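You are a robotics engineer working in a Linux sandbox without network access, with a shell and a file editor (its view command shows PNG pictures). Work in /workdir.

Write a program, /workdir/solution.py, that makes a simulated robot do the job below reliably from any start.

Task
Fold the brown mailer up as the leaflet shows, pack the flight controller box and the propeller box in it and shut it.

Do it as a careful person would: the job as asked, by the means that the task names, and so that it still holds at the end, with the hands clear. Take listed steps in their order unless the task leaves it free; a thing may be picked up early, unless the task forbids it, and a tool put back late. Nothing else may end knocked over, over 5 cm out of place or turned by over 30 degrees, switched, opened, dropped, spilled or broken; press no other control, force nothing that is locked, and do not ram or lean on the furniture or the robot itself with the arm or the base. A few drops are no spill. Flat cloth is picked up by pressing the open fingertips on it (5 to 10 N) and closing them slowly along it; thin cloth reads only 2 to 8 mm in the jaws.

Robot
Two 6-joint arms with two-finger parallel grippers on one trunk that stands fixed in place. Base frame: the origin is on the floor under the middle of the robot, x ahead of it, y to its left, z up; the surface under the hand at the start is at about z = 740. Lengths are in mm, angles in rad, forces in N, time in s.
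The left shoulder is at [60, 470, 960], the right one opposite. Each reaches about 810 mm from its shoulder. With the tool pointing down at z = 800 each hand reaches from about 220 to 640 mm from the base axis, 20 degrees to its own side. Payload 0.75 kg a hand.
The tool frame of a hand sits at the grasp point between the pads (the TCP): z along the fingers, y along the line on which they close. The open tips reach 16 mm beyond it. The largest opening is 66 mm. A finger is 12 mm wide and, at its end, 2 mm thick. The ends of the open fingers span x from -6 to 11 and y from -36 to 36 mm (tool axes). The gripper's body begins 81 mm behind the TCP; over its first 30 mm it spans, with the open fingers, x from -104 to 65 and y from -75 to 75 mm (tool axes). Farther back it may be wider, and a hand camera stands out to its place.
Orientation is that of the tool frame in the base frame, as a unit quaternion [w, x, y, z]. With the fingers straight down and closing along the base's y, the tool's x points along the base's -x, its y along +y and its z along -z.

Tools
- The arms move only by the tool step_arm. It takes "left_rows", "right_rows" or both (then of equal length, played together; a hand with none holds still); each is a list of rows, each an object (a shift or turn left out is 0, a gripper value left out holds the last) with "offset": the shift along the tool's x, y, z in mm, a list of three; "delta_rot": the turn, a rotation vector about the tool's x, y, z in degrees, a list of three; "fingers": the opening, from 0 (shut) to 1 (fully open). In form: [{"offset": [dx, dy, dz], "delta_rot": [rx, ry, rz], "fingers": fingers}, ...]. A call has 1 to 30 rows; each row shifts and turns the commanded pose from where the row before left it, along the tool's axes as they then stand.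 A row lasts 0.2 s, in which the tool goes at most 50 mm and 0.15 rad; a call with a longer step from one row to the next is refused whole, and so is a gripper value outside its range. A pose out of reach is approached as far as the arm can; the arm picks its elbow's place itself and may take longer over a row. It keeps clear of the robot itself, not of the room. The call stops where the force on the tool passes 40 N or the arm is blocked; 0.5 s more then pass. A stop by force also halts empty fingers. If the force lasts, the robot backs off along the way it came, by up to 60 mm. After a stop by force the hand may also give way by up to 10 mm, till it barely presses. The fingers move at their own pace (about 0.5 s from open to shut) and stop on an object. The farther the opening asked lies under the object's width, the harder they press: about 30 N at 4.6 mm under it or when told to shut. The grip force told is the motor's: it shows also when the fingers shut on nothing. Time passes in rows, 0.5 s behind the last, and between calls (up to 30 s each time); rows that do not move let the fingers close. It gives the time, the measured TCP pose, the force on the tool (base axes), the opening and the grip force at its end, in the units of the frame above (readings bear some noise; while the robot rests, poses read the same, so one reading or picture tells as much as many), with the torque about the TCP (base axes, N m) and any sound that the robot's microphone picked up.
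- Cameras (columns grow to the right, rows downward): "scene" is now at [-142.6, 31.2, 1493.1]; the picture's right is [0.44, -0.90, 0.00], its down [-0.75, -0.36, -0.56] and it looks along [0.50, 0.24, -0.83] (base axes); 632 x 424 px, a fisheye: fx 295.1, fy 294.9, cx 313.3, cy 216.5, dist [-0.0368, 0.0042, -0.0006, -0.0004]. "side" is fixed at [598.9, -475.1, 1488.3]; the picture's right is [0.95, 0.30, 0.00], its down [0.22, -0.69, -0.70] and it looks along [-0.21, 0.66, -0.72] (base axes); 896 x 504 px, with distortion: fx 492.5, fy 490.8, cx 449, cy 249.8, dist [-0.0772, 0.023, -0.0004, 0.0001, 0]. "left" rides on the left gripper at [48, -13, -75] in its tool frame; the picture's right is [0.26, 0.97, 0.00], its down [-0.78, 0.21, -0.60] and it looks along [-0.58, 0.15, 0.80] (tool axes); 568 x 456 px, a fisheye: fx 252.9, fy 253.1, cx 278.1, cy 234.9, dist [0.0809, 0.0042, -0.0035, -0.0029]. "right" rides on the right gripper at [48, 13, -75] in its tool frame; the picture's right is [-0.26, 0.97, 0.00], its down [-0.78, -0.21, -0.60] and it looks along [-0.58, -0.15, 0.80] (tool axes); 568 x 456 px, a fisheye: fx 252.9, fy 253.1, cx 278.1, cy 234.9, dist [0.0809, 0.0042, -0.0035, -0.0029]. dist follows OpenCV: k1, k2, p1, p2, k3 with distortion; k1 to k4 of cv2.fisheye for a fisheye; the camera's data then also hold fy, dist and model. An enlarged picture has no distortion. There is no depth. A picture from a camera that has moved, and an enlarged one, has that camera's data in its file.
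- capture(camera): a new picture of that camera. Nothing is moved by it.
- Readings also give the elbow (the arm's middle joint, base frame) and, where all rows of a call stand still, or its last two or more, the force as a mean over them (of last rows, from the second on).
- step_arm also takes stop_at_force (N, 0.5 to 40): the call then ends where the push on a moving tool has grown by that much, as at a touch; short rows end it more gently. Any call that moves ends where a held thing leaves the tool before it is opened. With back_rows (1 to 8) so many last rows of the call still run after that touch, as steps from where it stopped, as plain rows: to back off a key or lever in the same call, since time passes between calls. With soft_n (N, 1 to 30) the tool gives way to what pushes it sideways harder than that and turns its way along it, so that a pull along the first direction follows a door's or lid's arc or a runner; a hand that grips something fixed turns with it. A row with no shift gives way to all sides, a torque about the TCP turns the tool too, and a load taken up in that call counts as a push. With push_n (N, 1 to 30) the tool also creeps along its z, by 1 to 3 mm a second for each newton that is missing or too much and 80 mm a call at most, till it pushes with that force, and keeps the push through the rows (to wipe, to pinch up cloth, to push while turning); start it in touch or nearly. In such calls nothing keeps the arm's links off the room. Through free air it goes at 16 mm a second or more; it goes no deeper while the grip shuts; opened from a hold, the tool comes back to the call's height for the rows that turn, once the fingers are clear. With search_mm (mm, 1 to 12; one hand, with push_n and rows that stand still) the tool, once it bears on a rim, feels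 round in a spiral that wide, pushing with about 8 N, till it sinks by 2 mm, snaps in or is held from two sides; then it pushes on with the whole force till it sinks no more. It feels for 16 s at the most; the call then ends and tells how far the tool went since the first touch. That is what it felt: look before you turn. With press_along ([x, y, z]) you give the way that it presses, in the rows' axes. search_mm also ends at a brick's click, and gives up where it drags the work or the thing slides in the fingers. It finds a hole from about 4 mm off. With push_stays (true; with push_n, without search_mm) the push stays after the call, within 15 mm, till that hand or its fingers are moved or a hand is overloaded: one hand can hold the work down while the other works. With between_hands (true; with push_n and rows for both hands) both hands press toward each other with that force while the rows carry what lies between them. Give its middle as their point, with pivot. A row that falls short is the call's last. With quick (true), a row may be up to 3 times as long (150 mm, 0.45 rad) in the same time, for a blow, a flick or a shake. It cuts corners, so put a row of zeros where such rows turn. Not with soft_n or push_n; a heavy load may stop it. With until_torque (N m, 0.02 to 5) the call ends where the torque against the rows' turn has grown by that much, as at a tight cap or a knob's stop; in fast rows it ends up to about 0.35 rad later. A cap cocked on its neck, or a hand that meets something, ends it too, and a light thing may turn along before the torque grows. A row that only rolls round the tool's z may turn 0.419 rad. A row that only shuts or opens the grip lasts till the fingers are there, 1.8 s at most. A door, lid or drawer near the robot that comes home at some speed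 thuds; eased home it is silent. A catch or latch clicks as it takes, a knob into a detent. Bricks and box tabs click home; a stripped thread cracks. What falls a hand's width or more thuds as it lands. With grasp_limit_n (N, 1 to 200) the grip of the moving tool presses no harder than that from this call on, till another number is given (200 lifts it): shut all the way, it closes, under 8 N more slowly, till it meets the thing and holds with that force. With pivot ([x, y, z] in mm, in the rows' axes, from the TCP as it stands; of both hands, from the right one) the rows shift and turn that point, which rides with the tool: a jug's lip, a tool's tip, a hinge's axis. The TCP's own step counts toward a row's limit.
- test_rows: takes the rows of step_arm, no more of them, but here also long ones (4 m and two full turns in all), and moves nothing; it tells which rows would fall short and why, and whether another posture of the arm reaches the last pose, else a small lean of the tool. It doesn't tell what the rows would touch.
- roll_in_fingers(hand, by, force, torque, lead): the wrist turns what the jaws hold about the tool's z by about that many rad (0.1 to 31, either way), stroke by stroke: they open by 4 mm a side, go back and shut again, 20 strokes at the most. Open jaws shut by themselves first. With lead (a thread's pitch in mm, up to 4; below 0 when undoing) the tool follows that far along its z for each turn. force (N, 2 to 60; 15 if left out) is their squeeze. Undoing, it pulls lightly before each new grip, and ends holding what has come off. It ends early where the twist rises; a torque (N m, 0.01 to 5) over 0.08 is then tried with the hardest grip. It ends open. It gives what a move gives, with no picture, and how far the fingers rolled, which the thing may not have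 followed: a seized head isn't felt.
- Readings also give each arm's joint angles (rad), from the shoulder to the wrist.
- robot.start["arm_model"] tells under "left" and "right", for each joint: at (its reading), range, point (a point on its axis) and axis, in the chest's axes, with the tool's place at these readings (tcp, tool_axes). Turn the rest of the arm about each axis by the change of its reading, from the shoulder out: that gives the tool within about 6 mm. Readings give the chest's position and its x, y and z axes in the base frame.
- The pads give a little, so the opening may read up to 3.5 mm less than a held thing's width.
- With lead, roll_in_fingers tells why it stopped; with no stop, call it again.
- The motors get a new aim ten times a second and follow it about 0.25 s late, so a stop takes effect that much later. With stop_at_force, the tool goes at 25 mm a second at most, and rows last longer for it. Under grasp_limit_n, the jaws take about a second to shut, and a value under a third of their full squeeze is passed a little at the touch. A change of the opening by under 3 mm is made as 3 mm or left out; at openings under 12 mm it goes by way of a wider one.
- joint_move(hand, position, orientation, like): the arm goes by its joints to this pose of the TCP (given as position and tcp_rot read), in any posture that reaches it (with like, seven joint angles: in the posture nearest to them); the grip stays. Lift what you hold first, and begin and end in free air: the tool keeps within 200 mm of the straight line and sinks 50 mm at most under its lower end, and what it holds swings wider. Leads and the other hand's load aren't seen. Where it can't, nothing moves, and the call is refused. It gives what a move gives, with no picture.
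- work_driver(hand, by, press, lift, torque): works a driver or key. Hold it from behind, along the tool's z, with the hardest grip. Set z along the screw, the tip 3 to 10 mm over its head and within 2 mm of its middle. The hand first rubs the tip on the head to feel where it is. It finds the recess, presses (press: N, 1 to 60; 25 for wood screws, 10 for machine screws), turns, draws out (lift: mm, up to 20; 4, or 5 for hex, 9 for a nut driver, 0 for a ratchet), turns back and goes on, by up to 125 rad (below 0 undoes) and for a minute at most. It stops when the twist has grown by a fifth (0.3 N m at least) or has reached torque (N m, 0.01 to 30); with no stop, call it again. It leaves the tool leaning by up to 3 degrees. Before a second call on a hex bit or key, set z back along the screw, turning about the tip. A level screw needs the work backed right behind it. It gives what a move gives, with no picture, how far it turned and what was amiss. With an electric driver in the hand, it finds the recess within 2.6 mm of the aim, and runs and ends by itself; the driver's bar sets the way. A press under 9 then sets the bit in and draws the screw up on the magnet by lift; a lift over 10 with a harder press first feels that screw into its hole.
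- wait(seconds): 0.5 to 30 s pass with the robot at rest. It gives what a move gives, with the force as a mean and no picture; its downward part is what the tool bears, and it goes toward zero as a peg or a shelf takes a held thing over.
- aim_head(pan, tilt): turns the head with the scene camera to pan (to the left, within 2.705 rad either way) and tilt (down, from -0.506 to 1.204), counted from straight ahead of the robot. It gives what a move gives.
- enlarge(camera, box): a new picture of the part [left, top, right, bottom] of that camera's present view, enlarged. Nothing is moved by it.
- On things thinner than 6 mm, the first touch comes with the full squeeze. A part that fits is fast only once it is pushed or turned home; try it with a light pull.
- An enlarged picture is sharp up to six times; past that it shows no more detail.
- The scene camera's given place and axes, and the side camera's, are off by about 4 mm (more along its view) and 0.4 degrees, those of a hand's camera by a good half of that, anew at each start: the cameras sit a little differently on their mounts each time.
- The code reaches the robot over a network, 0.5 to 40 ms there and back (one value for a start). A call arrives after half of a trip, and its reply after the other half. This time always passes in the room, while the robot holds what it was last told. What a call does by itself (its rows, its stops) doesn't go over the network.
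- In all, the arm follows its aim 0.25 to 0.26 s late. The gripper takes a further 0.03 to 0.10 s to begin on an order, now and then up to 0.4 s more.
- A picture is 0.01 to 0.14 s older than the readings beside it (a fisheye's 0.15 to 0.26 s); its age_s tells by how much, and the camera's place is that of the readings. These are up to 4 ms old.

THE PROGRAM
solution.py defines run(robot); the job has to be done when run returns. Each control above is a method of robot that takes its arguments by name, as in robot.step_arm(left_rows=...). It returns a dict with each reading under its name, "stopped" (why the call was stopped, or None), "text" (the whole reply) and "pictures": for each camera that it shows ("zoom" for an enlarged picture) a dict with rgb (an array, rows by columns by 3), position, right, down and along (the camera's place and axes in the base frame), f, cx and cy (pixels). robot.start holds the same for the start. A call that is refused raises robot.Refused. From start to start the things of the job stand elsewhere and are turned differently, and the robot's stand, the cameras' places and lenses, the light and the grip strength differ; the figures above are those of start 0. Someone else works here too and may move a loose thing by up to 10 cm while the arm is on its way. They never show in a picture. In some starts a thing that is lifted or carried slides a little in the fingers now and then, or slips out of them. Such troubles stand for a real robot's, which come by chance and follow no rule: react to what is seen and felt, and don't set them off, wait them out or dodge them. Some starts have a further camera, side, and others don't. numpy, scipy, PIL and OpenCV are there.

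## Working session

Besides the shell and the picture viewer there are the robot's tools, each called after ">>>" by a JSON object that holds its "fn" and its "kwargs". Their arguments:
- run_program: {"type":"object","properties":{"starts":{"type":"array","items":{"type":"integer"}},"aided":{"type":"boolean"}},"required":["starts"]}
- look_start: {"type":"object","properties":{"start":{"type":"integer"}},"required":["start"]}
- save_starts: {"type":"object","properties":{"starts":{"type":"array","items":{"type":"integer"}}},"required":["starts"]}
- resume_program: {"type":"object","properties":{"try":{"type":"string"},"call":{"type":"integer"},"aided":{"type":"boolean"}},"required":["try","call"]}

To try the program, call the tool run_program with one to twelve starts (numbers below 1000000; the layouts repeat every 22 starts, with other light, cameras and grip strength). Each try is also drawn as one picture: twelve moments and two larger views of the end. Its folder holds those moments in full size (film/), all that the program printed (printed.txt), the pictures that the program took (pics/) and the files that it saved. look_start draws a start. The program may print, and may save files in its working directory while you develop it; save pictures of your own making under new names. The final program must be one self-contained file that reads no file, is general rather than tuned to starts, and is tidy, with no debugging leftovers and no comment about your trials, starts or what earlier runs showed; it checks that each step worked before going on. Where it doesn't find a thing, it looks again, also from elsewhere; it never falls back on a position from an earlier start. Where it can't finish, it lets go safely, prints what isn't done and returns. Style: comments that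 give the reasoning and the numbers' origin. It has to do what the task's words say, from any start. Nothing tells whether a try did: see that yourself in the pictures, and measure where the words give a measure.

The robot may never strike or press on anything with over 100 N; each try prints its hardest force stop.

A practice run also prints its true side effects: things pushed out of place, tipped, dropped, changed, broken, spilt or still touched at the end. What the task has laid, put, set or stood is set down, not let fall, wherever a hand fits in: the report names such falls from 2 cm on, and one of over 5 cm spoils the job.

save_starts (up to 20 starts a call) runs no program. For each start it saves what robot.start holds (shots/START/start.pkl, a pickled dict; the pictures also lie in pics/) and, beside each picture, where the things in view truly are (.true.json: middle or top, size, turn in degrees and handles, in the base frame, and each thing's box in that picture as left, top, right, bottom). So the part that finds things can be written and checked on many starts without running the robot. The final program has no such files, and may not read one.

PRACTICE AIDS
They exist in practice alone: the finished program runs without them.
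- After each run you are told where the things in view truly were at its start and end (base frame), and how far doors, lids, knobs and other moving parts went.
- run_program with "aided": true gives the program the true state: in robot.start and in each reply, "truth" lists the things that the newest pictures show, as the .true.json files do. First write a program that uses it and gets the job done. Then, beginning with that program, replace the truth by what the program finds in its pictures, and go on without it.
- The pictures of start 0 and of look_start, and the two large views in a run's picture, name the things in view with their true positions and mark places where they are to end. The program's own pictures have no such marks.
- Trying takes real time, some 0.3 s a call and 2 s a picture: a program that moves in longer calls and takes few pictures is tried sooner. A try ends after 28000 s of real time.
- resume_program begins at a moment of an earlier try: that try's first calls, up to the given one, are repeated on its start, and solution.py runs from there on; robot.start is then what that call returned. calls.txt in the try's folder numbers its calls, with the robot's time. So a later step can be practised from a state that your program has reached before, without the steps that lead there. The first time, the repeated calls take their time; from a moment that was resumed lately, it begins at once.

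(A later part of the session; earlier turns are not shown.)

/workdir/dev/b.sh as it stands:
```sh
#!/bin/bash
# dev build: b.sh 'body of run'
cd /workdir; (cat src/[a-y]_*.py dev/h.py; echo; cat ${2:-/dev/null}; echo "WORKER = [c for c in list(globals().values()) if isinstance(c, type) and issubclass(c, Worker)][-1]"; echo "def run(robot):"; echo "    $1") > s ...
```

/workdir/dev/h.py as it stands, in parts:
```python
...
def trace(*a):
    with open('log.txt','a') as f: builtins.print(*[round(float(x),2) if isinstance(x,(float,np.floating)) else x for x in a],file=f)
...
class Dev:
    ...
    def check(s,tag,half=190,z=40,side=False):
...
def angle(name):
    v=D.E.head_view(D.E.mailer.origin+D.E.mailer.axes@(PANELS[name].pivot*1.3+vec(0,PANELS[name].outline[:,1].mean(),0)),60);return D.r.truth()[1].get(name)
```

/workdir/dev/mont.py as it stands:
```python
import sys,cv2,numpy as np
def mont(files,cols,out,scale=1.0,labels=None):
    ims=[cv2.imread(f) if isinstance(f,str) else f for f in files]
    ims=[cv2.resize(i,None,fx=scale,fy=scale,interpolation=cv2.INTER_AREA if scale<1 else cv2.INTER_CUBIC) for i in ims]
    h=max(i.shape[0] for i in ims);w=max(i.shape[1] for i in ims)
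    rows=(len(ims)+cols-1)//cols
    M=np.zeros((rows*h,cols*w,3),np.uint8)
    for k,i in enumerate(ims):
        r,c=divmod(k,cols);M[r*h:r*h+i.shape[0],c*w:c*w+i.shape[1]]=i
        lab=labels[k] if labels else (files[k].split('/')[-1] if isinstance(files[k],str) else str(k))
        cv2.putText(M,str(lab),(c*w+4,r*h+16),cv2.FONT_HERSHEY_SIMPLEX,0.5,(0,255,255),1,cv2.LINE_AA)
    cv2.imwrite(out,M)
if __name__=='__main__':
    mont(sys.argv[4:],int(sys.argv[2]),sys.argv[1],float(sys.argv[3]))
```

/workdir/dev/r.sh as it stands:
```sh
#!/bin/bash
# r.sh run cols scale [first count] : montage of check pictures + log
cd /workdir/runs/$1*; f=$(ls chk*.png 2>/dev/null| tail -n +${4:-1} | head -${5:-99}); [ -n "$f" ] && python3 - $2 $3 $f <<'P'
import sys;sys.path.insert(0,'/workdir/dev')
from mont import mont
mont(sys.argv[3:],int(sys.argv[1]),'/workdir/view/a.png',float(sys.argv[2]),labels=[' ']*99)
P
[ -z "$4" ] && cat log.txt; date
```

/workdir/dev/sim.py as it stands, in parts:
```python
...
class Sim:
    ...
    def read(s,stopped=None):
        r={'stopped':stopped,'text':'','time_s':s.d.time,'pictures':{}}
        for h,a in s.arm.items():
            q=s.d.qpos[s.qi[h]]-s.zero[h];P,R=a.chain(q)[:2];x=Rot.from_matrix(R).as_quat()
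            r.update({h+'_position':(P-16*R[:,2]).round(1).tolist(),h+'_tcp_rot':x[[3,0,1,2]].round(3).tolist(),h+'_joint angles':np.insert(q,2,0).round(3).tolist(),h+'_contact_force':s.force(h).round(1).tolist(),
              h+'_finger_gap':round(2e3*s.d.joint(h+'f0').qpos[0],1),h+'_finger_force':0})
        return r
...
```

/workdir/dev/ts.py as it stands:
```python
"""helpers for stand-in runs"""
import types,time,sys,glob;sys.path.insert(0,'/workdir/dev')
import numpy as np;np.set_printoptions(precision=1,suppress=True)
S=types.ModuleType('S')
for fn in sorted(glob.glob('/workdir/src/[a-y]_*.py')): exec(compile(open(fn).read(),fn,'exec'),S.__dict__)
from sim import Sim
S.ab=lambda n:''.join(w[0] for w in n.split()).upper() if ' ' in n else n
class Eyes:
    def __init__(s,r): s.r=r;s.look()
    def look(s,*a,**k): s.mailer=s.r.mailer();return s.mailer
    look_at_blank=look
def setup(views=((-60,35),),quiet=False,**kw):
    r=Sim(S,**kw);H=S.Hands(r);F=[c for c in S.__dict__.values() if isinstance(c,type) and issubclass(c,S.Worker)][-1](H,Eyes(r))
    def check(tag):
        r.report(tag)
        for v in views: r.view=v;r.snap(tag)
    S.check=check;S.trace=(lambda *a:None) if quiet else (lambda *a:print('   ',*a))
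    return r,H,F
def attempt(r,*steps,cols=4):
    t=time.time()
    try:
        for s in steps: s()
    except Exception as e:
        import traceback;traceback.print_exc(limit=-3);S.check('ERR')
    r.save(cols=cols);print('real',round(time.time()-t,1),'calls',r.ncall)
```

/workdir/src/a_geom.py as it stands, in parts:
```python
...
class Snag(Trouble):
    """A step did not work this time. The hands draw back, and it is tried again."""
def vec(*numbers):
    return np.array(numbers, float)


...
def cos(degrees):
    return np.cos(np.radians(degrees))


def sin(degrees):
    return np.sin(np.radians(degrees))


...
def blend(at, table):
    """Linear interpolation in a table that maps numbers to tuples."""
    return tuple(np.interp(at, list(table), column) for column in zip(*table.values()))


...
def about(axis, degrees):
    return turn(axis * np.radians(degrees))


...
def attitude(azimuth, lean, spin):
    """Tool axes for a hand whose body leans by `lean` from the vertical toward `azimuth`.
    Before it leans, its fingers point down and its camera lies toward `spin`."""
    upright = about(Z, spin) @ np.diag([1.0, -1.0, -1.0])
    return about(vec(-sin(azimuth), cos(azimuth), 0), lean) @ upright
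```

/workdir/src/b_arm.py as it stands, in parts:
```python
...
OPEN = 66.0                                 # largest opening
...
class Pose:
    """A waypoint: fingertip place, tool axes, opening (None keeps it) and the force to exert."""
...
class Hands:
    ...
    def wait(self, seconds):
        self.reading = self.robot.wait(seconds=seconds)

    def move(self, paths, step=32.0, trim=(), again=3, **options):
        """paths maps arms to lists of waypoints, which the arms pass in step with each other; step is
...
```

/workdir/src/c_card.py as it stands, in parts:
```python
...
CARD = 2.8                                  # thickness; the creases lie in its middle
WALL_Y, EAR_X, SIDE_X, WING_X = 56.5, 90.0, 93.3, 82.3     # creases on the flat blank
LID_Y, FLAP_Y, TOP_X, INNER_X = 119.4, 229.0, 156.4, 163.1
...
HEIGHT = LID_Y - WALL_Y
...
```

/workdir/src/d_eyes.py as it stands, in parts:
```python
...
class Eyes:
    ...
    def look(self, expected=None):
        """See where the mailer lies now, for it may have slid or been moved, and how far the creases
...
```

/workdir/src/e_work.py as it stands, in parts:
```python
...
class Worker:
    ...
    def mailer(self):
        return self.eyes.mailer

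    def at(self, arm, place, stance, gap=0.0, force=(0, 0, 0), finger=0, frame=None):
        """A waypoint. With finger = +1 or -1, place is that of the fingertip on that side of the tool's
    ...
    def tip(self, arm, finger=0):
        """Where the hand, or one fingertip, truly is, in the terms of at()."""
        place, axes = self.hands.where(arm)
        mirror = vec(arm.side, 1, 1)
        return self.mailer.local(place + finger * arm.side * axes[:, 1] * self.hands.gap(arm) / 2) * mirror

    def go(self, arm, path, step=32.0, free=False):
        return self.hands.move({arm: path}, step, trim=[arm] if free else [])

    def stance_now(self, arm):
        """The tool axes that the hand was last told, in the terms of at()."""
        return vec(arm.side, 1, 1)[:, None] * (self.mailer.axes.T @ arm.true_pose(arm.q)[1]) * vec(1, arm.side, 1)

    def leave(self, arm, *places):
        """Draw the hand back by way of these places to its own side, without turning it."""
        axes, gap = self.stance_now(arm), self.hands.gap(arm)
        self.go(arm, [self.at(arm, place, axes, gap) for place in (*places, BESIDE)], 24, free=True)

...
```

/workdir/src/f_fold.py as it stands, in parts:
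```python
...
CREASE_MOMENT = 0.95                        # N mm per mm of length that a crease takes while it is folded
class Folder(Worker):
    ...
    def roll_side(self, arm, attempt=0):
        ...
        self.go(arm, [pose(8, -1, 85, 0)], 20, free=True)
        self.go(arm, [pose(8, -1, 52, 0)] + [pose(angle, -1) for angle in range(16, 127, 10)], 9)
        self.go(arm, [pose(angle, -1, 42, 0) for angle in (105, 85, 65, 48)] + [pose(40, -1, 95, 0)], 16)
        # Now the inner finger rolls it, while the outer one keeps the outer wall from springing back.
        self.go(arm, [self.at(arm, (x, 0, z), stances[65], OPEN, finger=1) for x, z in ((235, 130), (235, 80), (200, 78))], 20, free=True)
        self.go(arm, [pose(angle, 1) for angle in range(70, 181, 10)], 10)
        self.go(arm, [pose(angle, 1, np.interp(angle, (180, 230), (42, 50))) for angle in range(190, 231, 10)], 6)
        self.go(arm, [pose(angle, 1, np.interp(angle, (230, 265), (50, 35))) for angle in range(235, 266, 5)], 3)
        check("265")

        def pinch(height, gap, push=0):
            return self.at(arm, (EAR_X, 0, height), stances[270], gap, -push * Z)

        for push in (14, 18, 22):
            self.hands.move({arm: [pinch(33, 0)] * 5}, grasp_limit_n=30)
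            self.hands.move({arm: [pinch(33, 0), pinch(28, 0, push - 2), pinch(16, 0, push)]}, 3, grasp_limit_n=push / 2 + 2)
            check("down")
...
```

View /workdir/view/a.png

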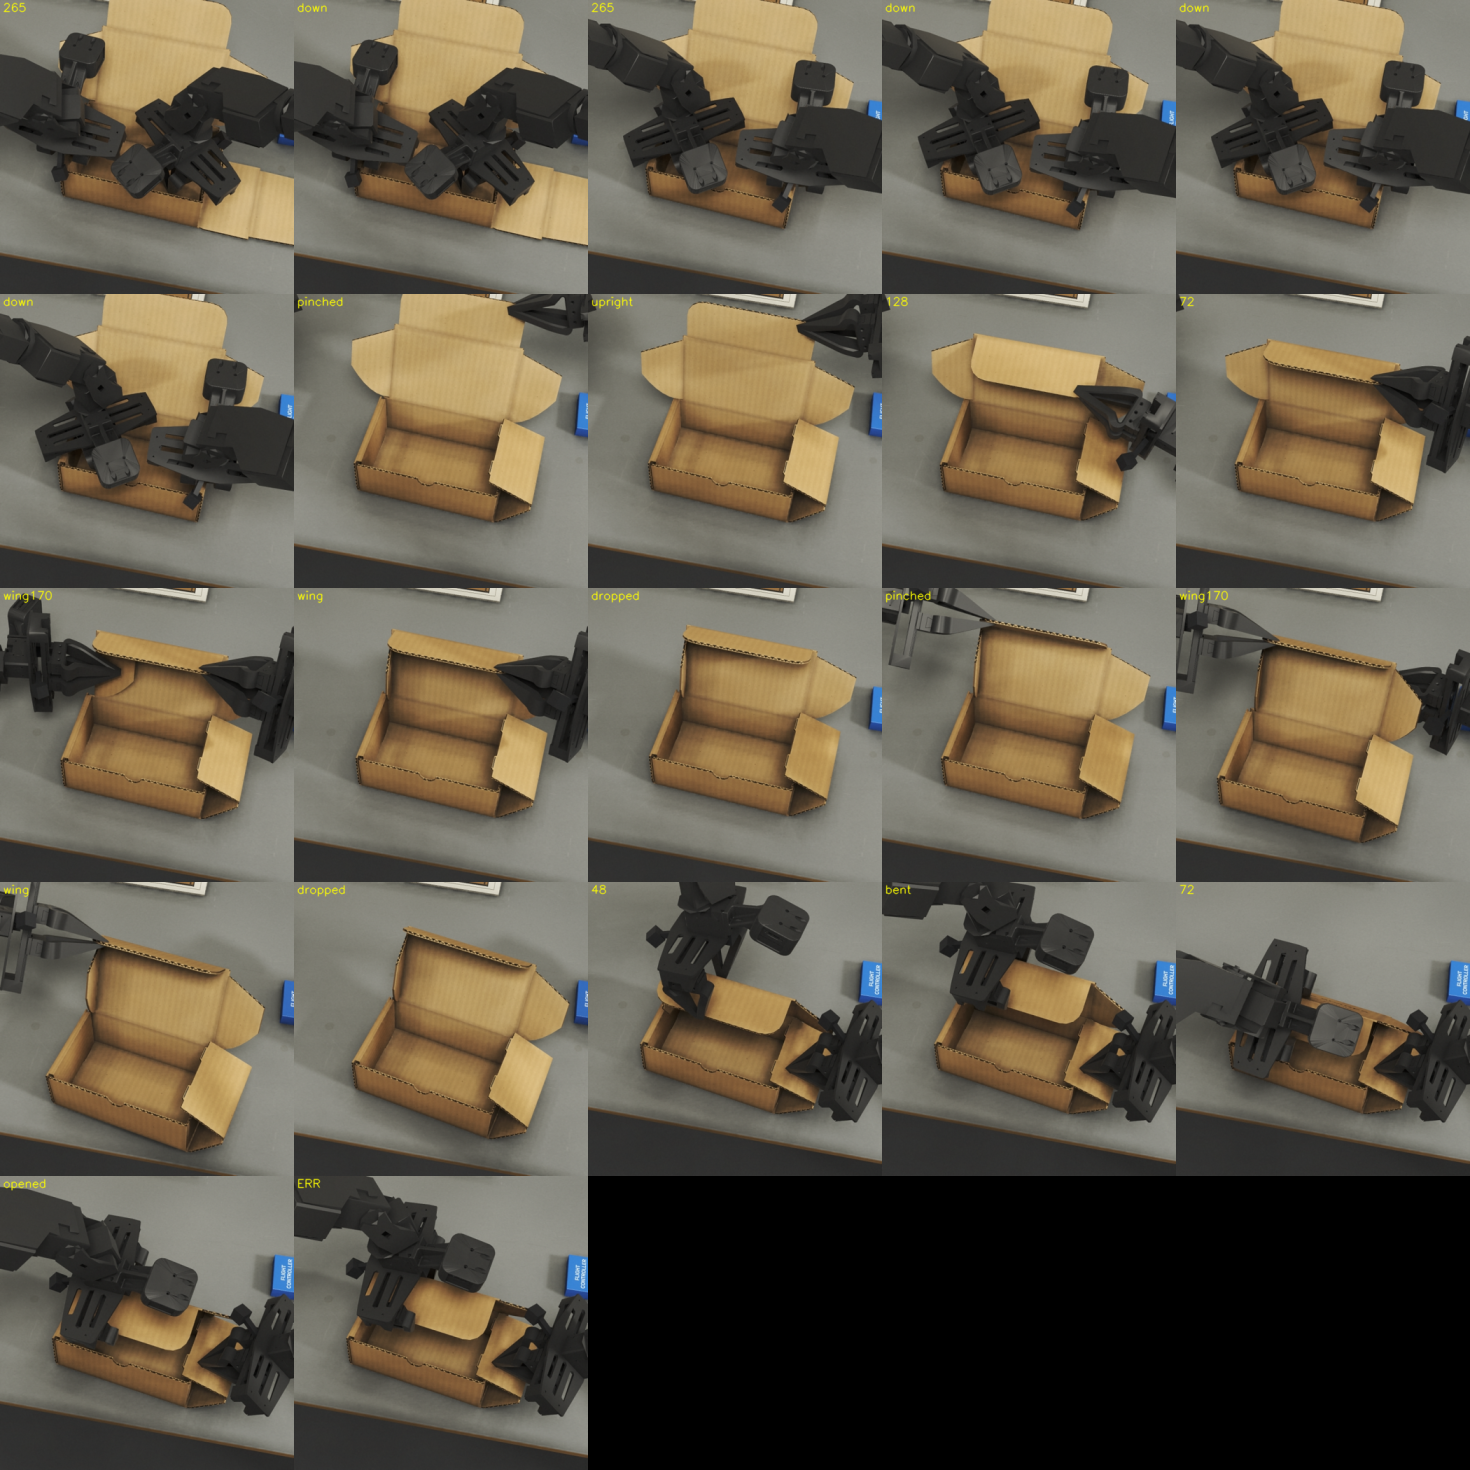

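```bash
cd /workdir; for r in 042_start7 ; do cut -c1-230 runs/$r/log.txt; done; grep -n "def roll_side" -A42 runs/042_start7/solution.py | tail -30; grep -l roll_side runs/*/solution.py
```

```text
hold [ 41.4 -13.1   2.3]
edge 0.23 [-2.  -1.7  0.3]
[pried] M[376.0, 73.0, 741.0] y-94.0 t0 RFE=95 LI=8 front=89 RBE=73 LT=8 back=83 LFE=94 LBE=92 lid=-17  | l [214  1 41] e[0 0 0] F[-1 1 1] g50 | r [ 42 -13  2] e[0 0 0] F[-2 2 19] g0
[126] M[376.0, 73.0, 741.0] y-94.0 t0 LI=16 RFE=95 front=88 RBE=73 LT=18 back=83 LW=18 lid=-17 LO=90 LFE=94 LBE=92  | l [ 43 -0 127] e[-1 -1 0] F[ 3 -4 2] g66 | r [ 42 -13  2] e[0 0 0] F[-1 2 19] g0
[back] M[376.0, 73.0, 741.0] y-94.0 t0 RFE=95 front=88 RBE=73 LI=10 back=83 LT=10 LO=42 LFE=94 LBE=92 lid=-17  | l [222 -2 53] e[0 0 0] F[1 1 2] g66 | r [ 42 -13  2] e[ 0 -0 0] F[-1 1 18] g0
[180] M[376.0, 73.0, 741.0] y-94.0 t0 LT=64 LI=25 LO=90 RFE=95 LFE=94 LBE=92 front=88 RBE=73 back=83 LW=18  | l [74 2 61] e[ 3 1 -1] F[ 4 -3 3] g52 | r [ 42 -13  2] e[ 0 -0 0] F[-2 1 20] g0
[230] M[376.0, 73.0, 741.0] y-94.0 t0 LI=53 LT=90 LO=88 LFE=91 LBE=89 RFE=95 front=88 RBE=73 back=84 LW=18  | l [80 5 36] e[3 4 1] F[ 2 -2 4] g38 | r [ 42 -13  2] e[ 0 -0 0] F[-1 2 20] g0
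[260] M[376.0, 73.0, 741.0] y-94.0 t0 LI=74 LO=89 LT=90 LFE=90 LBE=89 RFE=95 front=88 RBE=73 back=84 LW=18  | l [84 4 28] e[-3 4 4] F[-5 -2 10] g21 | r [ 42 -13  2] e[ 0 0 -0] F[-2 1 18] g0
[pinch] M[376.0, 73.0, 741.0] y-94.0 t0 LI=77 LO=89 LT=88 LFE=89 LBE=89 RFE=95 front=88 RBE=73 back=84 LW=18  | l [84 4 28] e[-6 4 8] F[-0 -1 13] g20 | r [ 42 -13  2] e[ 0 0 -0] F[-2 2 19] g0
  SHORT call 187 ["left hand out of reach, approached as far as the arm can: row 1 (row 1: the arm can't take that pose from this posture; short by 0.0 mm and 0.052 rad)"]
[rolled] M[375.0, 72.0, 741.0] y-94.0 t0 LT=50 LI=44 LW=18 LO=50 RBE=73 LFE=89  | l [239 -6 115] e[ 0 -0 0] F[-1 2 -0] g30 | r [233  1 120] e[0 0 0] F[-4 2 -1] g0
look 0.72 [373.2  77.8] -93.93 front=87 back=86 lid=-20 LFE=93 LBE=91 LO=49 LT=59 LI=33 LW=18 RFE=95 RBE=73
== stage roll_left call 191 t408 real 88
hold [ 42.1 -12.7   3.9]
edge -0.55 [-0.9 -3.2 -0.2]
[pried] M[376.0, 72.0, 741.0] y-94.0 t0 LFE=89 RI=7 front=88 LBE=88 LO=43 RT=9 LI=49 back=83 LT=54  | l [ 43 -13  4] e[ 1 -0 -0] F[-2 0 20] g0 | r [215  0 41] e[0 0 0] F[-2 1 1] g50
[126] M[376.0, 72.0, 741.0] y-94.0 t0 RI=14 LFE=89 front=88 LBE=88 LO=43 RT=19 LI=49 back=79 LT=54 lid=-17 RO=89  | l [ 43 -13  4] e[ 1 -0 -0] F[-3 0 20] g0 | r [ 45  3 127] e[ 1 2 -1] F[ 5 -3 -0] g66
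[back] M[376.0, 72.0, 741.0] y-94.0 t0 LFE=89 front=88 LBE=88 LO=43 RI=9 LI=49 back=79 RT=11 LT=54 RO=43  | l [ 43 -13  4] e[ 1 -0 -0] F[-3 -0 19] g0 | r [224 -1 54] e[0 0 0] F[ 1 -3 2] g66
[180] M[376.0, 73.0, 741.0] y-94.0 t0 RT=62 RI=25 RO=90 LFE=89 RFE=95 RBE=94 front=88 LBE=88 LO=43 LI=49 back=80 LT=54  | l [ 43 -13  4] e[ 1 -0 -0] F[-1 0 20] g0 | r [72 3 61] e[ 1 2 -1] F[ 6 -3 3] g53
[230] M[376.0, 73.0, 741.0] y-94.0 t0 RT=70 RI=72 RO=90 RFE=95 RBE=94 LFE=89 front=88 LBE=88 LO=43 LI=49 back=80 LT=54  | l [ 43 -13  4] e[ 1 -0 -0] F[-2 1 19] g0 | r [78 4 36] e[1 3 2] F[ 4 -2 4] g38
[260] M[376.0, 73.0, 741.0] y-94.0 t0 RI=104 RO=89 RT=66 RFE=90 RBE=89 LFE=89 front=88 LBE=88 LO=43 LI=49 back=81 LT=54  | l [ 43 -13  4] e[ 1 -0 -0] F[-2 -0 21] g0 | r [86 5 25] e[-1 4 2] F[-4 1 3] g19
[pinch] M[376.0, 73.0, 741.0] y-94.0 t0 RI=113 RO=90 RT=67 RFE=90 RBE=90 LFE=89 front=88 LBE=88 LO=43 LI=49 back=82 LT=54  | l [ 43 -13  4] e[ 1 -0 -0] F[-2 0 20] g0 | r [89 5 24] e[-1 5 4] F[1 1 8] g9
[rolled] M[374.0, 80.0, 741.0] y-95.0 t0 LI=33 LT=39 RT=36 RI=61 LW=18 LO=39 RO=50 LFE=89 LBE=88  | l [235 -2 117] e[0 0 0] F[-2 4 -2] g0 | r [235  2 120] e[ 1 -0 0] F[-3 2 -1] g30
look 0.61 [371.6  85.9] -94.65 front=87 back=84 lid=-20 LFE=90 LBE=90 LO=40 LT=63 LI=39 LW=17 RFE=99 RBE=73 RO=50 RT=42 RI=53
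== stage roll_right call 222 t471 real 190
998-            outer, stance = np.clip(angle - 35, 0, 90), blend(angle, stances)
999-            place = vec(SIDE_X, 0, CARD / 2)
1000-            for length, toward in ((HEIGHT, outer), (INNER_X - TOP_X, (outer + angle) / 2), (radius, angle), (2, angle - 90)):
1001-                place += length * vec(cos(toward), 0, sin(toward))
1002-            force = load * (1.2 if outer < 90 else CREASE_MOMENT * 108 / radius) * vec(-sin(angle), 0, cos(angle))
1003-            behind_wall = (place[0] - SIDE_X - np.interp(angle, (150, 180), (16, 3))) / attitude(*stance)[0, 1]
1004-            return self.at(arm, place, stance, OPEN if angle < 150 else min(OPEN, behind_wall), force, finger)
1005-
1006-        # The outer finger slips under the pried wall and lifts the whole side.
1007-        self.go(arm, [pose(8, -1, 85, 0)], 20, free=True)
1008-        self.go(arm, [pose(8, -1, 52, 0)] + [pose(angle, -1) for angle in range(16, 127, 10)], 9)
1009-        check("126")
1010-        self.go(arm, [pose(angle, -1, 42, 0) for angle in (105, 85, 65, 48)] + [pose(40, -1, 95, 0)], 16)
1011-        # Now the inner finger rolls it, while the outer one keeps the outer wall from springing back.
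1012-        self.go(arm, [self.at(arm, (x, 0, z), stances[65], OPEN, finger=1) for x, z in ((235, 130), (235, 80), (200, 78))], 20, free=True)
1013-        check("back")
1014-        self.go(arm, [pose(angle, 1) for angle in range(70, 181, 10)], 10)
1015-        check("180")
1016-        self.go(arm, [pose(angle, 1) for angle in range(190, 231, 10)], 6)
1017-        check("230")
1018-        self.go(arm, [pose(angle, 1) for angle in range(240, 261, 5)], 4)
1019-        check("260")
1020-        pinch = vec(EAR_X, 0, 20)
1021-        self.go(arm, [self.at(arm, pinch, stances[270], gap) for gap in (13, 9, 0, 0, 0, 0, 0)])
1022-        check("pinch")
1023-        self.go(arm, [self.at(arm, pinch, stances[270], 30)] * 3)
1024-        self.leave(arm, pinch + vec(0, -10, 70), (150, -20, 110))
1025-        self.leave(holder, (40, -10, 15), (40, -15, 90), (170, -15, 100))
1026-        check("rolled")
1027-        self.eyes.look({f"{arm.name} {part}": 90 for part in ("outer", "top", "inner")})
runs/035_start7/solution.py
runs/036_start7/solution.py
runs/037_start7/solution.py
runs/038_start7/solution.py
runs/039_start7/solution.py
runs/040_start0/solution.py
runs/040_start22/solution.py
runs/040_start29/solution.py
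runs/040_start7/solution.py
runs/041_start0/solution.py
runs/041_start22/solution.py
runs/041_start29/solution.py
runs/041_start7/solution.py
runs/042_start7/solution.py
runs/043_start7/solution.py
runs/044_start7/solution.py
```

```bash
cd /workdir; cat > src/g_lid.py <<'E'


HINGE, LID = vec(0, WALL_Y, HEIGHT + CARD / 2), FLAP_Y - LID_Y      # the lid's crease on the tray, and its length
ALOFT = (235, 40, 200)                      # here a level hand can turn without sweeping the table


def slope(degrees):
    """The direction of a panel that is tipped forward from the upright by this angle."""
    return vec(0, -sin(degrees), cos(degrees))


class Closer(Folder):
    """Folds the lid's flap and wings and tucks them in."""

    def come_aloft(self, arm, path):
        """Raise the hand beside the mailer, turn it there and bring it in along the path."""
        self.go(arm, [self.at(arm, ALOFT, self.stance_now(arm), self.hands.gap(arm)),
                      Pose(self.at(arm, ALOFT, (0, 0, 0)).place, path[0].axes, path[0].gap), *path], 28, free=True)

    def hold_tray(self, arm):
        """Press on the top of the side wall, clear of the lid and its wing."""
        stance = (0, 52, -90)
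        self.come_aloft(arm, [self.at(arm, place, stance) for place in ((150, -25, 110), (88, -25, 78))])
        self.go(arm, [self.at(arm, (88, -25, HINGE[2] + 3), stance, force=-7 * Z)], 5)
        touch = self.tip(arm)
        trace("hold", touch)
        if abs(touch[2] - HINGE[2] - 3) > 6:
            raise Snag("the holding hand did not come down on the side wall")
        self.go(arm, [self.at(arm, touch, stance, force=-14 * Z)])

    def free_tray(self, arm):
        self.leave(arm, self.tip(arm) + 2 * Z, (92, -25, 85), (150, -25, 110))

    def fold_flap(self, arm):
        """Pinch the flap from the side and twist it over. The hand points a little toward the lid, so that
        its body passes the wing, which is still flat."""
        lid, start = self.mailer.angles["lid"], self.mailer.angles["flap"]

        def pose(flap, gap=0, back=0):
            along = slope(lid + flap)
            z, y = -cos(20) * X - sin(20) * along, -slope(lid + flap + 90)
            place = HINGE + LID * slope(lid) + 42 * along + 55 * X - back * z
            return self.at(arm, place, np.array([np.cross(y, z), y, z]).T, gap)

        self.come_aloft(arm, [pose(start, 44, back) for back in (150, 50)])
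        self.go(arm, [pose(start, 44)], 12, free=True)
        self.hands.move({arm: [pose(start)] * 6}, grasp_limit_n=30)
        check("pinched")
        self.go(arm, [pose(flap) for flap in np.linspace(start, 135, 15)], 10)
        check("135")
        self.hands.wait(8)
        self.go(arm, [pose(flap) for flap in np.linspace(135, 70, 7)], 10)
        self.go(arm, [pose(70, 36)] * 4 + [pose(70, 36, back) for back in (50, 150)], 16, free=True)
        check("flap")

    def fold_wing(self, arm):
        """The front finger takes the wing round, and the other goes behind the lid, so that the two can
        squeeze the wing flat. The first push makes the lid nod by some 14 degrees."""
        lid = self.mailer.angles["lid"]

        def pose(angle, radius, gap=None, load=0):
            nod = load * np.interp(angle, (-30, 10, 30, 90), (0, 14, 14, 0))
            up, ahead = slope(lid + nod), slope(lid + nod + 90)
            along, inward = cos(angle) * X + sin(angle) * ahead, cos(angle) * ahead - sin(angle) * X
            place = HINGE + 60 * up + WING_X * X + radius * along - 3 * inward
            axes = about(X, lid) @ attitude(np.interp(angle, (20, 110), (25, 0)), 68, 0)
            gap = max(30, radius * sin(angle) + np.interp(angle, (90, 130), (14, 6))) if gap is None else gap
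            return self.at(arm, place, axes, gap, load * CREASE_MOMENT * 100 / radius * inward * (angle < 120), finger=1)

        self.come_aloft(arm, [pose(-15, 125), pose(-32, 70), pose(-32, 46)])
        self.go(arm, [pose(angle, np.interp(angle, (20, 100), (46, 34)), load=1) for angle in range(-15, 51, 13)], 8)
        check("w50")
        self.go(arm, [pose(angle, np.interp(angle, (20, 100), (46, 34)), load=1) for angle in range(60, 141, 10)], 8)
        check("w140")
        self.hands.move({arm: [pose(155, 34, 20)] + [pose(172, 34, 0)] * 6}, 6, grasp_limit_n=12)
        check("w172")
        self.hands.wait(2)
        self.go(arm, [pose(angle, 34) for angle in (150, 150, 130, 110, 90, 70)] + [pose(35, 70), pose(15, 140)], 12, free=True)
        check("wing")

    def fold_lid_parts(self):
        self.hold_tray(self.left)
        self.eyes.look({"lid": -17})
        self.fold_flap(self.right)
        self.eyes.look({"lid": -17, "flap": 65})
        self.fold_wing(self.right)
        self.free_tray(self.left)
        self.eyes.look({"lid": -12, "right wing": 95})
        self.hold_tray(self.right)
        self.fold_wing(self.left)
        self.eyes.look({"lid": -12, "left wing": 95})

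    def tuck(self):
        """One finger bears on the lid and the other on the flap, so the opening sets the flap's angle."""
        arm, holder = self.left, self.right

        def pose(lid, length, lean=0, gap=OPEN, flap=None, lift=0, push=0):
            rear = HINGE + length * slope(lid) - CARD / 2 * slope(lid + 90) + 10 * X
            if flap:
                chord = HINGE + LID * slope(lid) + 31 * slope(lid + flap) - CARD / 2 * slope(lid + flap + 90) + 10 * X - rear
                gap, lean = np.linalg.norm(chord), np.degrees(np.arctan2(-chord[2], -chord[1]))
            return self.at(arm, rear + lift * Z, about(X, lean) @ attitude(0, 8, 0), gap, push * slope(lid + 90), finger=-1)

        def behind(lid, length=88, x=45):
            return self.at(arm, HINGE + length * slope(lid) - 4 * slope(lid + 90) + x * X, (25, 55, 0))

        start = self.mailer.angles["lid"] - 12
        self.come_aloft(arm, [behind(start, x=170), behind(start)])
        self.go(arm, [behind(lid) for lid in np.linspace(start, 62, 8)], 9)
        check("62")
        self.hands.wait(3)
        self.go(arm, [behind(lid) for lid in (45, 25, 5)] + [behind(5, 150)], 14)
        self.go(arm, [pose(12, 140, -15, lift=15), pose(12, 100, -25)], 20, free=True)
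        check("over")
        self.go(arm, [pose(a, *blend(a, {15: (98, -25), 30: (88, -18), 48: (72, -5)}), push=1.5) for a in (20, 30, 39, 48)], 8)
        check("48")
        self.go(arm, [pose(48, 72, flap=a, push=1.5) for a in (85, 97, 109, 120, 120)], 6)
        check("bent")
        self.go(arm, [pose(a, 72, flap=120, push=1.5) for a in (54, 60, 66, 72)], 5)
        check("72")
        self.go(arm, [pose(72, 72, 10, push=2)] * 3, 6)
        check("opened")
        self.go(arm, [pose(80, 76, 5, push=4), pose(91, 80, 0, push=8)], 4)
        check("shut")
        self.hands.wait(10)
        self.go(arm, [pose(91, 80, 0, lift=h) for h in (0, 10, 70)], 8, free=True)
        check("off")
        self.leave(arm, (120, 0, 150))
        self.free_tray(holder)
        check("end")
E
python3 - <<'E'
import re
p='/workdir/src/f_fold.py';s=open(p).read()
old=s[s.index("        self.go(arm, [pose(angle, 1) for angle in range(70, 181, 10)], 10)"):s.index('        check("265")')]
new='''        radii = {70: (36,), 130: (24,), 190: (22,), 232: (51,), 265: (35,)}
        self.go(arm, [pose(angle, 1, *blend(angle, radii)) for angle in range(70, 191, 10)], 9)
        check("190")
        self.go(arm, [pose(angle, 1, *blend(angle, radii)) for angle in range(197, 233, 7)], 5)
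        check("232")
        self.go(arm, [pose(angle, 1, *blend(angle, radii)) for angle in range(235, 266, 5)], 3)
'''
s=s.replace(old,new).replace("np.interp(angle, (150, 180), (16, 3))","np.interp(angle, (170, 200), (16, 3))").replace("OPEN if angle < 150 else min(OPEN, behind_wall)","OPEN if angle < 130 else min(OPEN, behind_wall)")
open(p,'w').write(s)
E
cd dev; timeout 500 python3 t6.py 2>&1 | cut -c1-330
```

```text
   [click left ]
   [click right ]
    hold [ 89.9 -26.7  66.7]
[pinched] t21 M(374,80,-92) tilt0 lid=-15 flap=-1 LW=18 RW=-0 | hits left f~left top 6.5, right f~flap 36.4 | NEAR 
[135] t27 M(374,80,-92) tilt0 lid=-5 flap=123 LW=18 RW=-12 | hits right f~flap 58.8, left f~left top 3.9, right f~right wing 33.2, right f~lid 44.1 | NEAR right rail~right wing 8
[flap] t42 M(374,80,-92) tilt0 lid=-8 flap=75 LW=18 RW=-0 | hits right f~lid 93.1, right f~flap 74.8, right f~right wing 32.5, left f~left top 4.0 | NEAR right rail~right wing 0
[w50] t52 M(374,80,-92) tilt0 lid=-1 flap=75 LW=18 RW=57 | hits left f~left top 4.1, right f~right wing 3.3 | NEAR 
[w140] t54 M(374,80,-92) tilt0 lid=-9 flap=75 LW=18 RW=129 | hits right f~right wing 3.4, left f~left top 4.1, right f~lid 2.6 | NEAR 
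[w172] t56 M(374,80,-92) tilt0 lid=-8 flap=75 LW=18 RW=172 | hits right f~lid 29.5, right f~right wing 31.6, left f~left top 4.1 | NEAR 
[wing] t62 M(374,80,-92) tilt0 lid=-7 flap=75 LW=18 RW=98 | hits right f~lid 29.5, right f~right wing 31.0, left f~left top 4.2 | NEAR 
    hold [ 90.4 -26.6  66.7]
[w50] t80 M(374,80,-92) tilt0 lid=-2 flap=75 LW=59 RW=98 | hits left f~left top 4.1, right f~right top 6.2, left f~left wing 2.6 | NEAR 
[w140] t83 M(374,80,-92) tilt0 lid=-9 flap=75 LW=125 RW=98 | hits left f~left wing 3.6, right f~right top 3.7, left f~lid 3.8 | NEAR 
[w172] t85 M(374,80,-92) tilt0 lid=-5 flap=75 LW=172 RW=98 | hits left f~lid 52.8, left f~left wing 56.4, right f~right top 3.7 | NEAR 
[wing] t91 M(374,80,-92) tilt0 lid=-7 flap=75 LW=98 RW=98 | hits left f~lid 29.7, left f~left wing 30.8, right f~right top 3.9 | NEAR 
[62] t98 M(374,80,-92) tilt0 lid=62 flap=75 LW=98 RW=98 | hits right f~right top 4.0, left f~lid 2.1 | NEAR 
[over] t106 M(374,80,-92) tilt0 lid=32 flap=75 LW=98 RW=98 | hits left f~lid 1.4, right f~right top 4.1 | NEAR 
[48] t109 M(374,80,-92) tilt0 lid=52 flap=75 LW=98 RW=98 | hits right f~right top 4.1, left f~lid 1.8 | NEAR 
[bent] t111 M(374,80,-92) tilt0 lid=56 flap=103 LW=98 RW=98 | hits left f~lid 7.0, right f~right top 4.2, left f~flap 3.8 | NEAR 
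[72] t113 M(374,80,-92) tilt0 lid=78 flap=102 LW=98 RW=98 | hits left f~flap 3.2, right f~right top 4.2 | NEAR 
[opened] t115 M(374,80,-92) tilt0 lid=75 flap=96 LW=98 RW=98 | hits left f~flap 2.1, right f~right top 4.2, left f~front 4.3, left f~lid 3.8 | NEAR 
[shut] t117 M(374,80,-92) tilt0 lid=95 flap=84 LW=98 RW=98 | hits left f~lid 25.7, right f~right top 4.2 | NEAR 
[off] t130 M(374,80,-92) tilt0 lid=58 flap=75 LW=98 RW=98 | hits left f~lid 6.4, right f~right top 4.3 | NEAR 
[end] t135 M(374,80,-92) tilt0 lid=58 flap=75 LW=98 RW=98 | hits right f~right top 4.4 | NEAR 
real 7.0 calls 43
```

View /workdir/view/s.png

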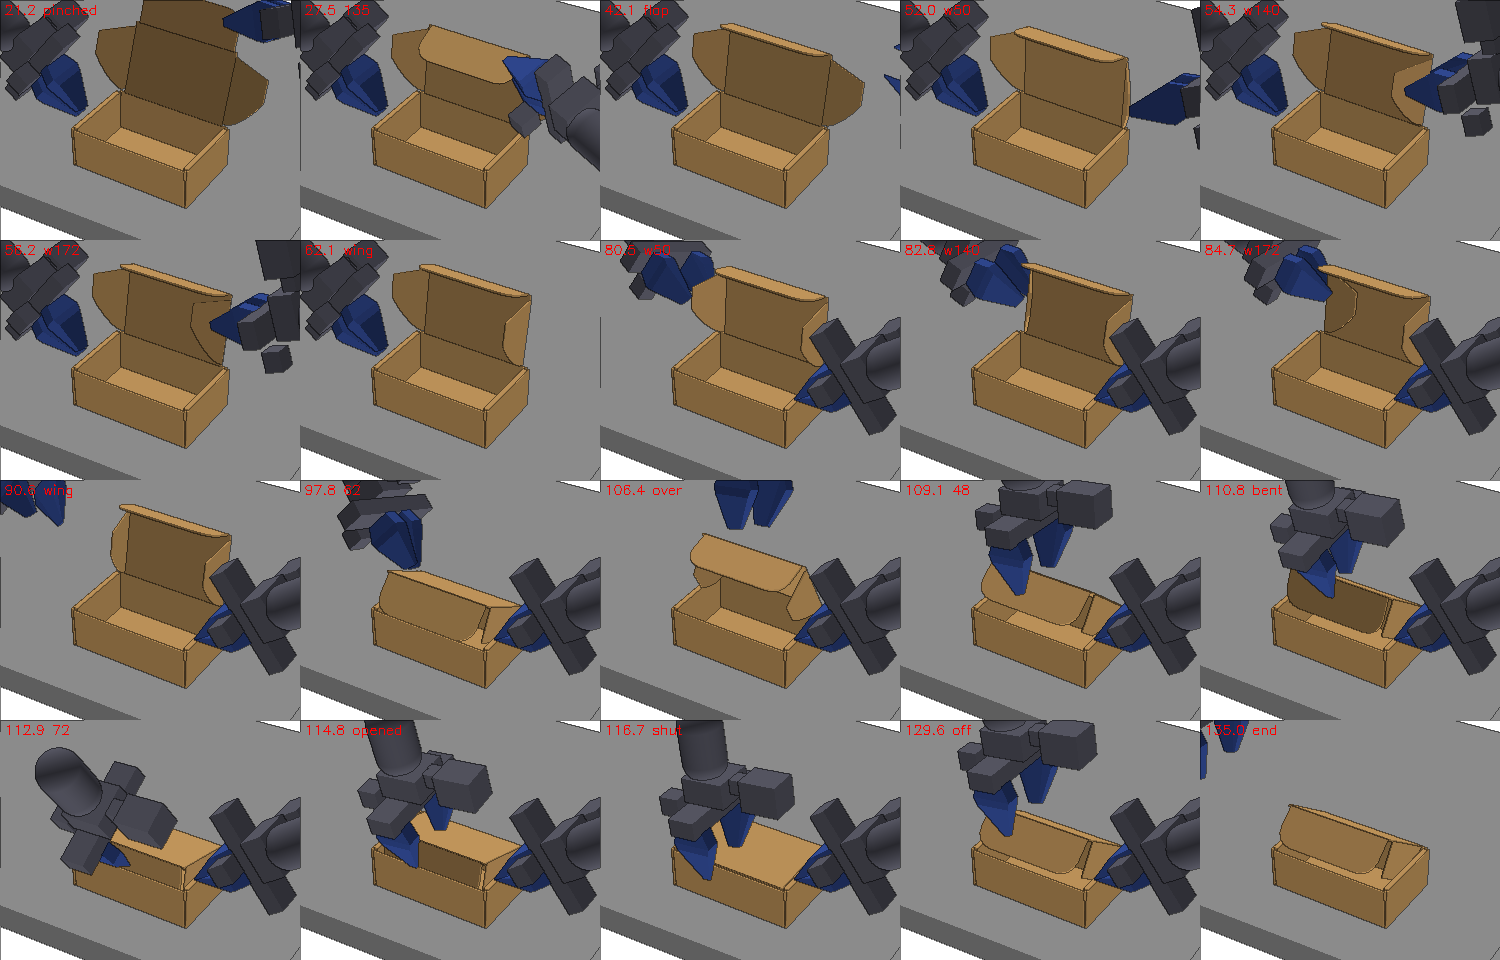

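```bash
cd /workdir; dev/b.sh "Dev(robot,1800,'/workdir/runs/041_start7/st_fold_ears.pkl').do('roll_left','roll_right','fold_lid_parts','tuck')"
```

```text
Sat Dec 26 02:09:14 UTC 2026
```

>>> {"fn": "resume_program", "kwargs": {"try": "041_start7", "call": 160, "aided": true}}

```text
start 7: the program ran to its end; ended at 558 s after 91 calls; force stops 0; side effects: mailer right side is still touched; mailer right roll is still touched; picture: runs/045_start7/film.png
truly, at the start (base frame, mm): brown mailer middle [339.0, 153.0, 741.0], turned -92.0 degrees; flight controller box middle [507.0, -133.0, 749.0], turned 0.0 degrees; brown mailer inside top [343.0, 153.0, 743.0], turned -92.0 degrees; propeller box middle [360.0, 479.0, 749.0], turned 1.0 degrees; brown mailer right wall top middle [333.0, -7.0, 741.0], turned to 0.0 degrees (shut 90.0, open 0.0); brown mailer right inner wall middle [331.0, -41.0, 741.0], turned to 0.0 degrees (shut 90.0, open 0.0); brown mailer right outer wall middle [334.0, 28.0, 741.0], turned to -0.0 degrees (shut 90.0, open 0.0); brown mailer left inner wall middle [347.0, 347.0, 741.0], turned to 0.0 degrees (shut 90.0, open 0.0); brown mailer right back ear middle [421.0, 35.0, 741.0], turned to 0.0 degrees (shut 90.0, open 0.0); brown mailer left wall top middle [346.0, 313.0, 741.0], turned to 0.0 degrees (shut 90.0, open 0.0); brown mailer right front ear middle [248.0, 42.0, 741.0], turned to -0.0 degrees (shut 90.0, open 0.0); brown mailer left outer wall middle [344.0, 278.0, 741.0], turned to -0.0 degrees (shut 90.0, open 0.0); brown mailer left back ear middle [431.0, 264.0, 741.0], turned to 0.0 degrees (shut 90.0, open 0.0); brown mailer right lid wing middle [510.0, 41.0, 741.0], turned to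 0.0 degrees (shut 90.0, open 0.0); brown mailer left front ear middle [257.0, 272.0, 741.0], turned to -0.0 degrees (shut 90.0, open 0.0); brown mailer back wall middle [427.0, 150.0, 741.0], turned to -0.0 degrees (shut 90.0, open 0.0)
truly, at the end (base frame, mm): brown mailer middle [343.0, 74.0, 741.0], turned -106.0 degrees; flight controller box middle [507.0, -133.0, 749.0], turned 0.0 degrees; brown mailer inside top [347.0, 73.0, 743.0], turned -106.0 degrees; propeller box middle [360.0, 479.0, 749.0], turned 1.0 degrees; brown mailer right wall top middle [318.0, -12.0, 805.0], turned to 80.5 degrees (shut 90.0, open 0.0); brown mailer right front ear middle [288.0, -3.0, 772.0], turned to 90.0 degrees (shut 90.0, open 0.0); brown mailer right outer wall middle [317.0, -16.0, 773.0], turned to 90.1 degrees (shut 90.0, open 0.0); brown mailer right inner wall middle [319.0, -9.0, 775.0], turned to 98.8 degrees (shut 90.0, open 0.0); brown mailer right back ear middle [348.0, -21.0, 771.0], turned to 90.0 degrees (shut 90.0, open 0.0); brown mailer right lid wing middle [379.0, -46.0, 858.0], turned to 1.4 degrees (shut 90.0, open 0.0); brown mailer front wall middle [289.0, 90.0, 773.0], turned to 89.5 degrees (shut 90.0, open 0.0); brown mailer back wall middle [397.0, 58.0, 773.0], turned to 90.7 degrees (shut 90.0, open 0.0); brown mailer lid middle [410.0, 54.0, 858.0], turned to -14.8 degrees (shut 90.0, open 0.0); brown mailer tuck flap middle [401.0, 57.0, 928.0], turned to 66.7 degrees (shut 90.0, open 0.0); brown mailer left lid wing middle [432.0, 156.0, 860.0], turned to 17.8 degrees (shut 90.0, open 0.0); brown mailer left wall top middle [369.0, 160.0, 805.0], turned to 80.6 degrees (shut 90.0, open 0.0)
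truly, parts that move: brown mailer right wall top turns from 90 (shut) to 0 (open) degrees: 0 at the start, 0 to 98.1 on the way, 80.5 at the end; brown mailer right inner wall turns from 90 (shut) to 0 (open) degrees: 0 at the start, -0.1 to 101.3 on the way, 98.8 at the end; brown mailer right outer wall turns from 90 (shut) to 0 (open) degrees: -0 at the start, -0 to 90.4 on the way, 90.1 at the end; brown mailer left inner wall turns from 90 (shut) to 0 (open) degrees: 0 at the start, -0.1 to 110.9 on the way, 98.7 at the end; brown mailer right back ear turns from 90 (shut) to 0 (open) degrees: 0 at the start, 0 to 90.1 on the way, 90 at the end; brown mailer left wall top turns from 90 (shut) to 0 (open) degrees: 0 at the start, 0 to 90.2 on the way, 80.6 at the end; brown mailer right front ear turns from 90 (shut) to 0 (open) degrees: -0 at the start, -0 to 94.8 on the way, 90 at the end; brown mailer left outer wall turns from 90 (shut) to 0 (open) degrees: -0 at the start, -0 to 90.4 on the way, 89.6 at the end
```

```bash
cd /workdir; dev/r.sh 045 6 0.6 | sed -E 's/ (LFE|LBE|RFE|RBE|front|back)=(8[5-9]|9[0-5])//g' | cut -c1-300
```

```text
hold [ 41.2 -12.9   2.3]
edge 0.41 [-1.7 -2.   0.2]
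[190] M[376.0, 72.0, 741.0] y-94.0 t0 LT=85 LI=16 LO=87 RBE=73 back=83 LW=18  | l [86 -1 60] e[ 3 -1 -2] F[-1 3 1] g36 | r [ 42 -13  2] e[ 1 -0 -0] F[-1 1 18] g0
[232] M[376.0, 72.0, 741.0] y-94.0 t0 LI=56 LO=90 LT=90 RBE=73 back=84 LW=18  | l [79 4 27] e[4 4 1] F[ 2 -2 4] g42 | r [ 42 -13  2] e[ 1 -0 -0] F[-0 0 19] g0
[265] M[376.0, 74.0, 741.0] y-94.0 t0 LI=109 LO=90 LT=69 RBE=73 back=84 LW=18  | l [92 2 29] e[ 3 1 -1] F[-7 4 -6] g16 | r [ 41 -14  2] e[ 0 -1 0] F[-2 1 18] g0
  SOUND call 183 ['heard: click, click']
[down] M[375.0, 75.0, 741.0] y-94.0 t0 LO=90 LI=99 LT=82 RBE=73 LW=18  | l [91 -0 17] e[ 1 -0 1] F[-1 3 13] g10 | r [ 40 -14  2] e[-1 -1 -0] F[-2 1 19] g0
look 0.71 [371.3  78.8] -93.91 lid=-19 LO=90 LT=81 LI=100 LW=18 RBE=73
== stage roll_left call 188 t411 real 87
hold [ 43.5 -12.    3.8]
edge -0.36 [-4.4 -6.4 -0.3]
[190] M[374.0, 78.0, 741.0] y-94.0 t0 RT=72 RI=36 RO=87 LI=98 LO=90 LT=81  | l [ 45 -12  4] e[ 1 0 -0] F[-0 0 19] g0 | r [83 -2 58] e[-0 -3 -3] F[ 3 -3 4] g36
[232] M[374.0, 78.0, 741.0] y-94.0 t0 RI=49 RO=89 RT=98 LI=98 LO=90 LT=81  | l [ 45 -12  4] e[ 1 0 -0] F[-1 0 20] g0 | r [77 5 26] e[1 4 0] F[ 4 -2 3] g42
  STOP call 208 stopped in row 7 (right hand): the held thing left the tool; the commanded pose is now the measured one
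  SOUND call 210 ['heard: click, click']
[265] M[373.0, 76.0, 741.0] y-94.0 t0 RI=100 RO=90 RT=80 LI=99 LO=90 LT=81  | l [ 43 -13  4] e[-1 -1 -0] F[-4 1 11] g0 | r [89 1 29] e[-0 1 -1] F[-6 1 -2] g15
[down] M[369.0, 74.0, 741.0] y-95.0 t0 RO=90 RI=100 RT=80 LI=99 LO=90 LT=81  | l [ 41 -15  4] e[-2 -3 -0] F[-4 1 15] g0 | r [88 -3 17] e[-2 -3 1] F[-1 1 11] g10
look 0.73 [367.5  81.4] -95.03 lid=-19 LO=89 LT=79 LI=100 LW=18 RO=89 RT=82 RI=104
== stage roll_right call 218 t478 real 184
hold [ 89.7 -25.8  66.8]
look 0.74 [367.9  81.3] -94.99 lid=-20 LO=90 LT=77 LI=100 LW=17 RO=89 RT=81 RI=106
[pinched] M[370.0, 76.0, 742.0] y-95.0 t0 LT=81 LO=90 LI=99 LW=18 lid=-19 RT=80  | l [ 91 -26 66] e[ 1 0 -0] F[-1 1 14] g0 | r [ 56 108 206] e[ 1 1 -1] F[0 2 3] g2
[135] M[372.0, 77.0, 742.0] y-93.0 t0 LT=81 LO=90 LI=99 flap=131 lid=-15 RT=80 LW=18  | l [ 93 -27 64] e[ 3 -1 -2] F[ 1 -0 17] g0 | r [ 55 57 153] e[-0 2 4] F[ 5 -3 4] g2
[flap] M[373.0, 77.0, 742.0] y-93.0 t0 LT=81 LO=90 LI=99 LW=18 lid=-16 flap=67 RT=80  | l [ 94 -27 64] e[ 4 -1 -3] F[ 1 0 17] g0 | r [195 23 229] e[0 0 0] F[-2 3 -2] g36
look 0.76 [370.9  82.9] -93.09 lid=-19 flap=68 LO=90 LT=74 LI=100 LW=19 RO=89 RT=78 RI=108
[w50] M[347.0, 76.0, 741.0] y-106.0 t0 LT=81 LO=90 LI=99 lid=-14 LW=18 RT=80 flap=67  | l [ 97 -33 53] e[ 9 -6 -14] F[0 1 2] g0 | r [102 48 119] e[-5 -7 4] F[-3 5 -3] g46
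[w140] M[345.0, 76.0, 741.0] y-106.0 t0 LT=81 LO=90 LI=99 lid=-15 flap=67 LW=18  | l [ 98 -33 52] e[ 9 -7 -14] F[ 1 -0 1] g0 | r [ 59 71 125] e[1 4 1] F[ 4 -4 2] g29
[w172] M[345.0, 76.0, 741.0] y-106.0 t0 LT=81 LO=90 LI=99 lid=-15 flap=67 LW=18  | l [ 98 -33 52] e[ 9 -7 -15] F[0 1 2] g0 | r [ 49 72 124] e[-0 3 0] F[ 2 -2 2] g0
[wing] M[344.0, 76.0, 741.0] y-107.0 t0 LT=81 LO=90 LI=99 LW=18 lid=-15  | l [ 98 -34 51] e[ 9 -8 -16] F[-0 -0 0] g0 | r [212 64 117] e[0 0 0] F[-1 4 -3] g51
look 0.76 [341.9  79.7] -106.28 lid=-16 flap=65 LO=89 LT=73 LI=100 LW=19 RFE=96 RBE=97 RO=89 RT=77 RI=109 RW=3
hold [ 92.  -23.4  64.4]
Traceback (most recent call last):
  File "solution.py", line 242, in move
    count = max(self.rows_needed(arm, goal, step) for arm, goal in goals.items())
  File "solution.py", line 242, in <genexpr>
    count = max(self.rows_needed(arm, goal, step) for arm, goal in goals.items())
                ~~~~~~~~~~~~~~~~^^^^^^^^^^^^^^^^^
  File "solution.py", line 275, in rows_needed
    way = [arm.q] + arm.way_to(goal, np.arange(1, 9) / 8)
                    ~~~~~~~~~~^^^^^^^^^^^^^^^^^^^^^^^^^^^
  File "solution.py", line 212, in way_to
    raise Trouble(f"the {self.name} hand cannot reach {np.round(pose.place)}")
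<run_path>.Trouble: the left hand cannot reach [511. 237. 842.]

[ERR] M[343.0, 74.0, 741.0] y-106.0 t0 RT=80 RO=90 RI=99 lid=-15 flap=67 LW=18 LT=81  | l [240 -27 120] e[ 5 -67 -80] F[-2 -2 1] g0 | r [ 92 -23 64] e[ 0 0 -0] F[-2 1 16] g0
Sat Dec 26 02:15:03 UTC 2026
```

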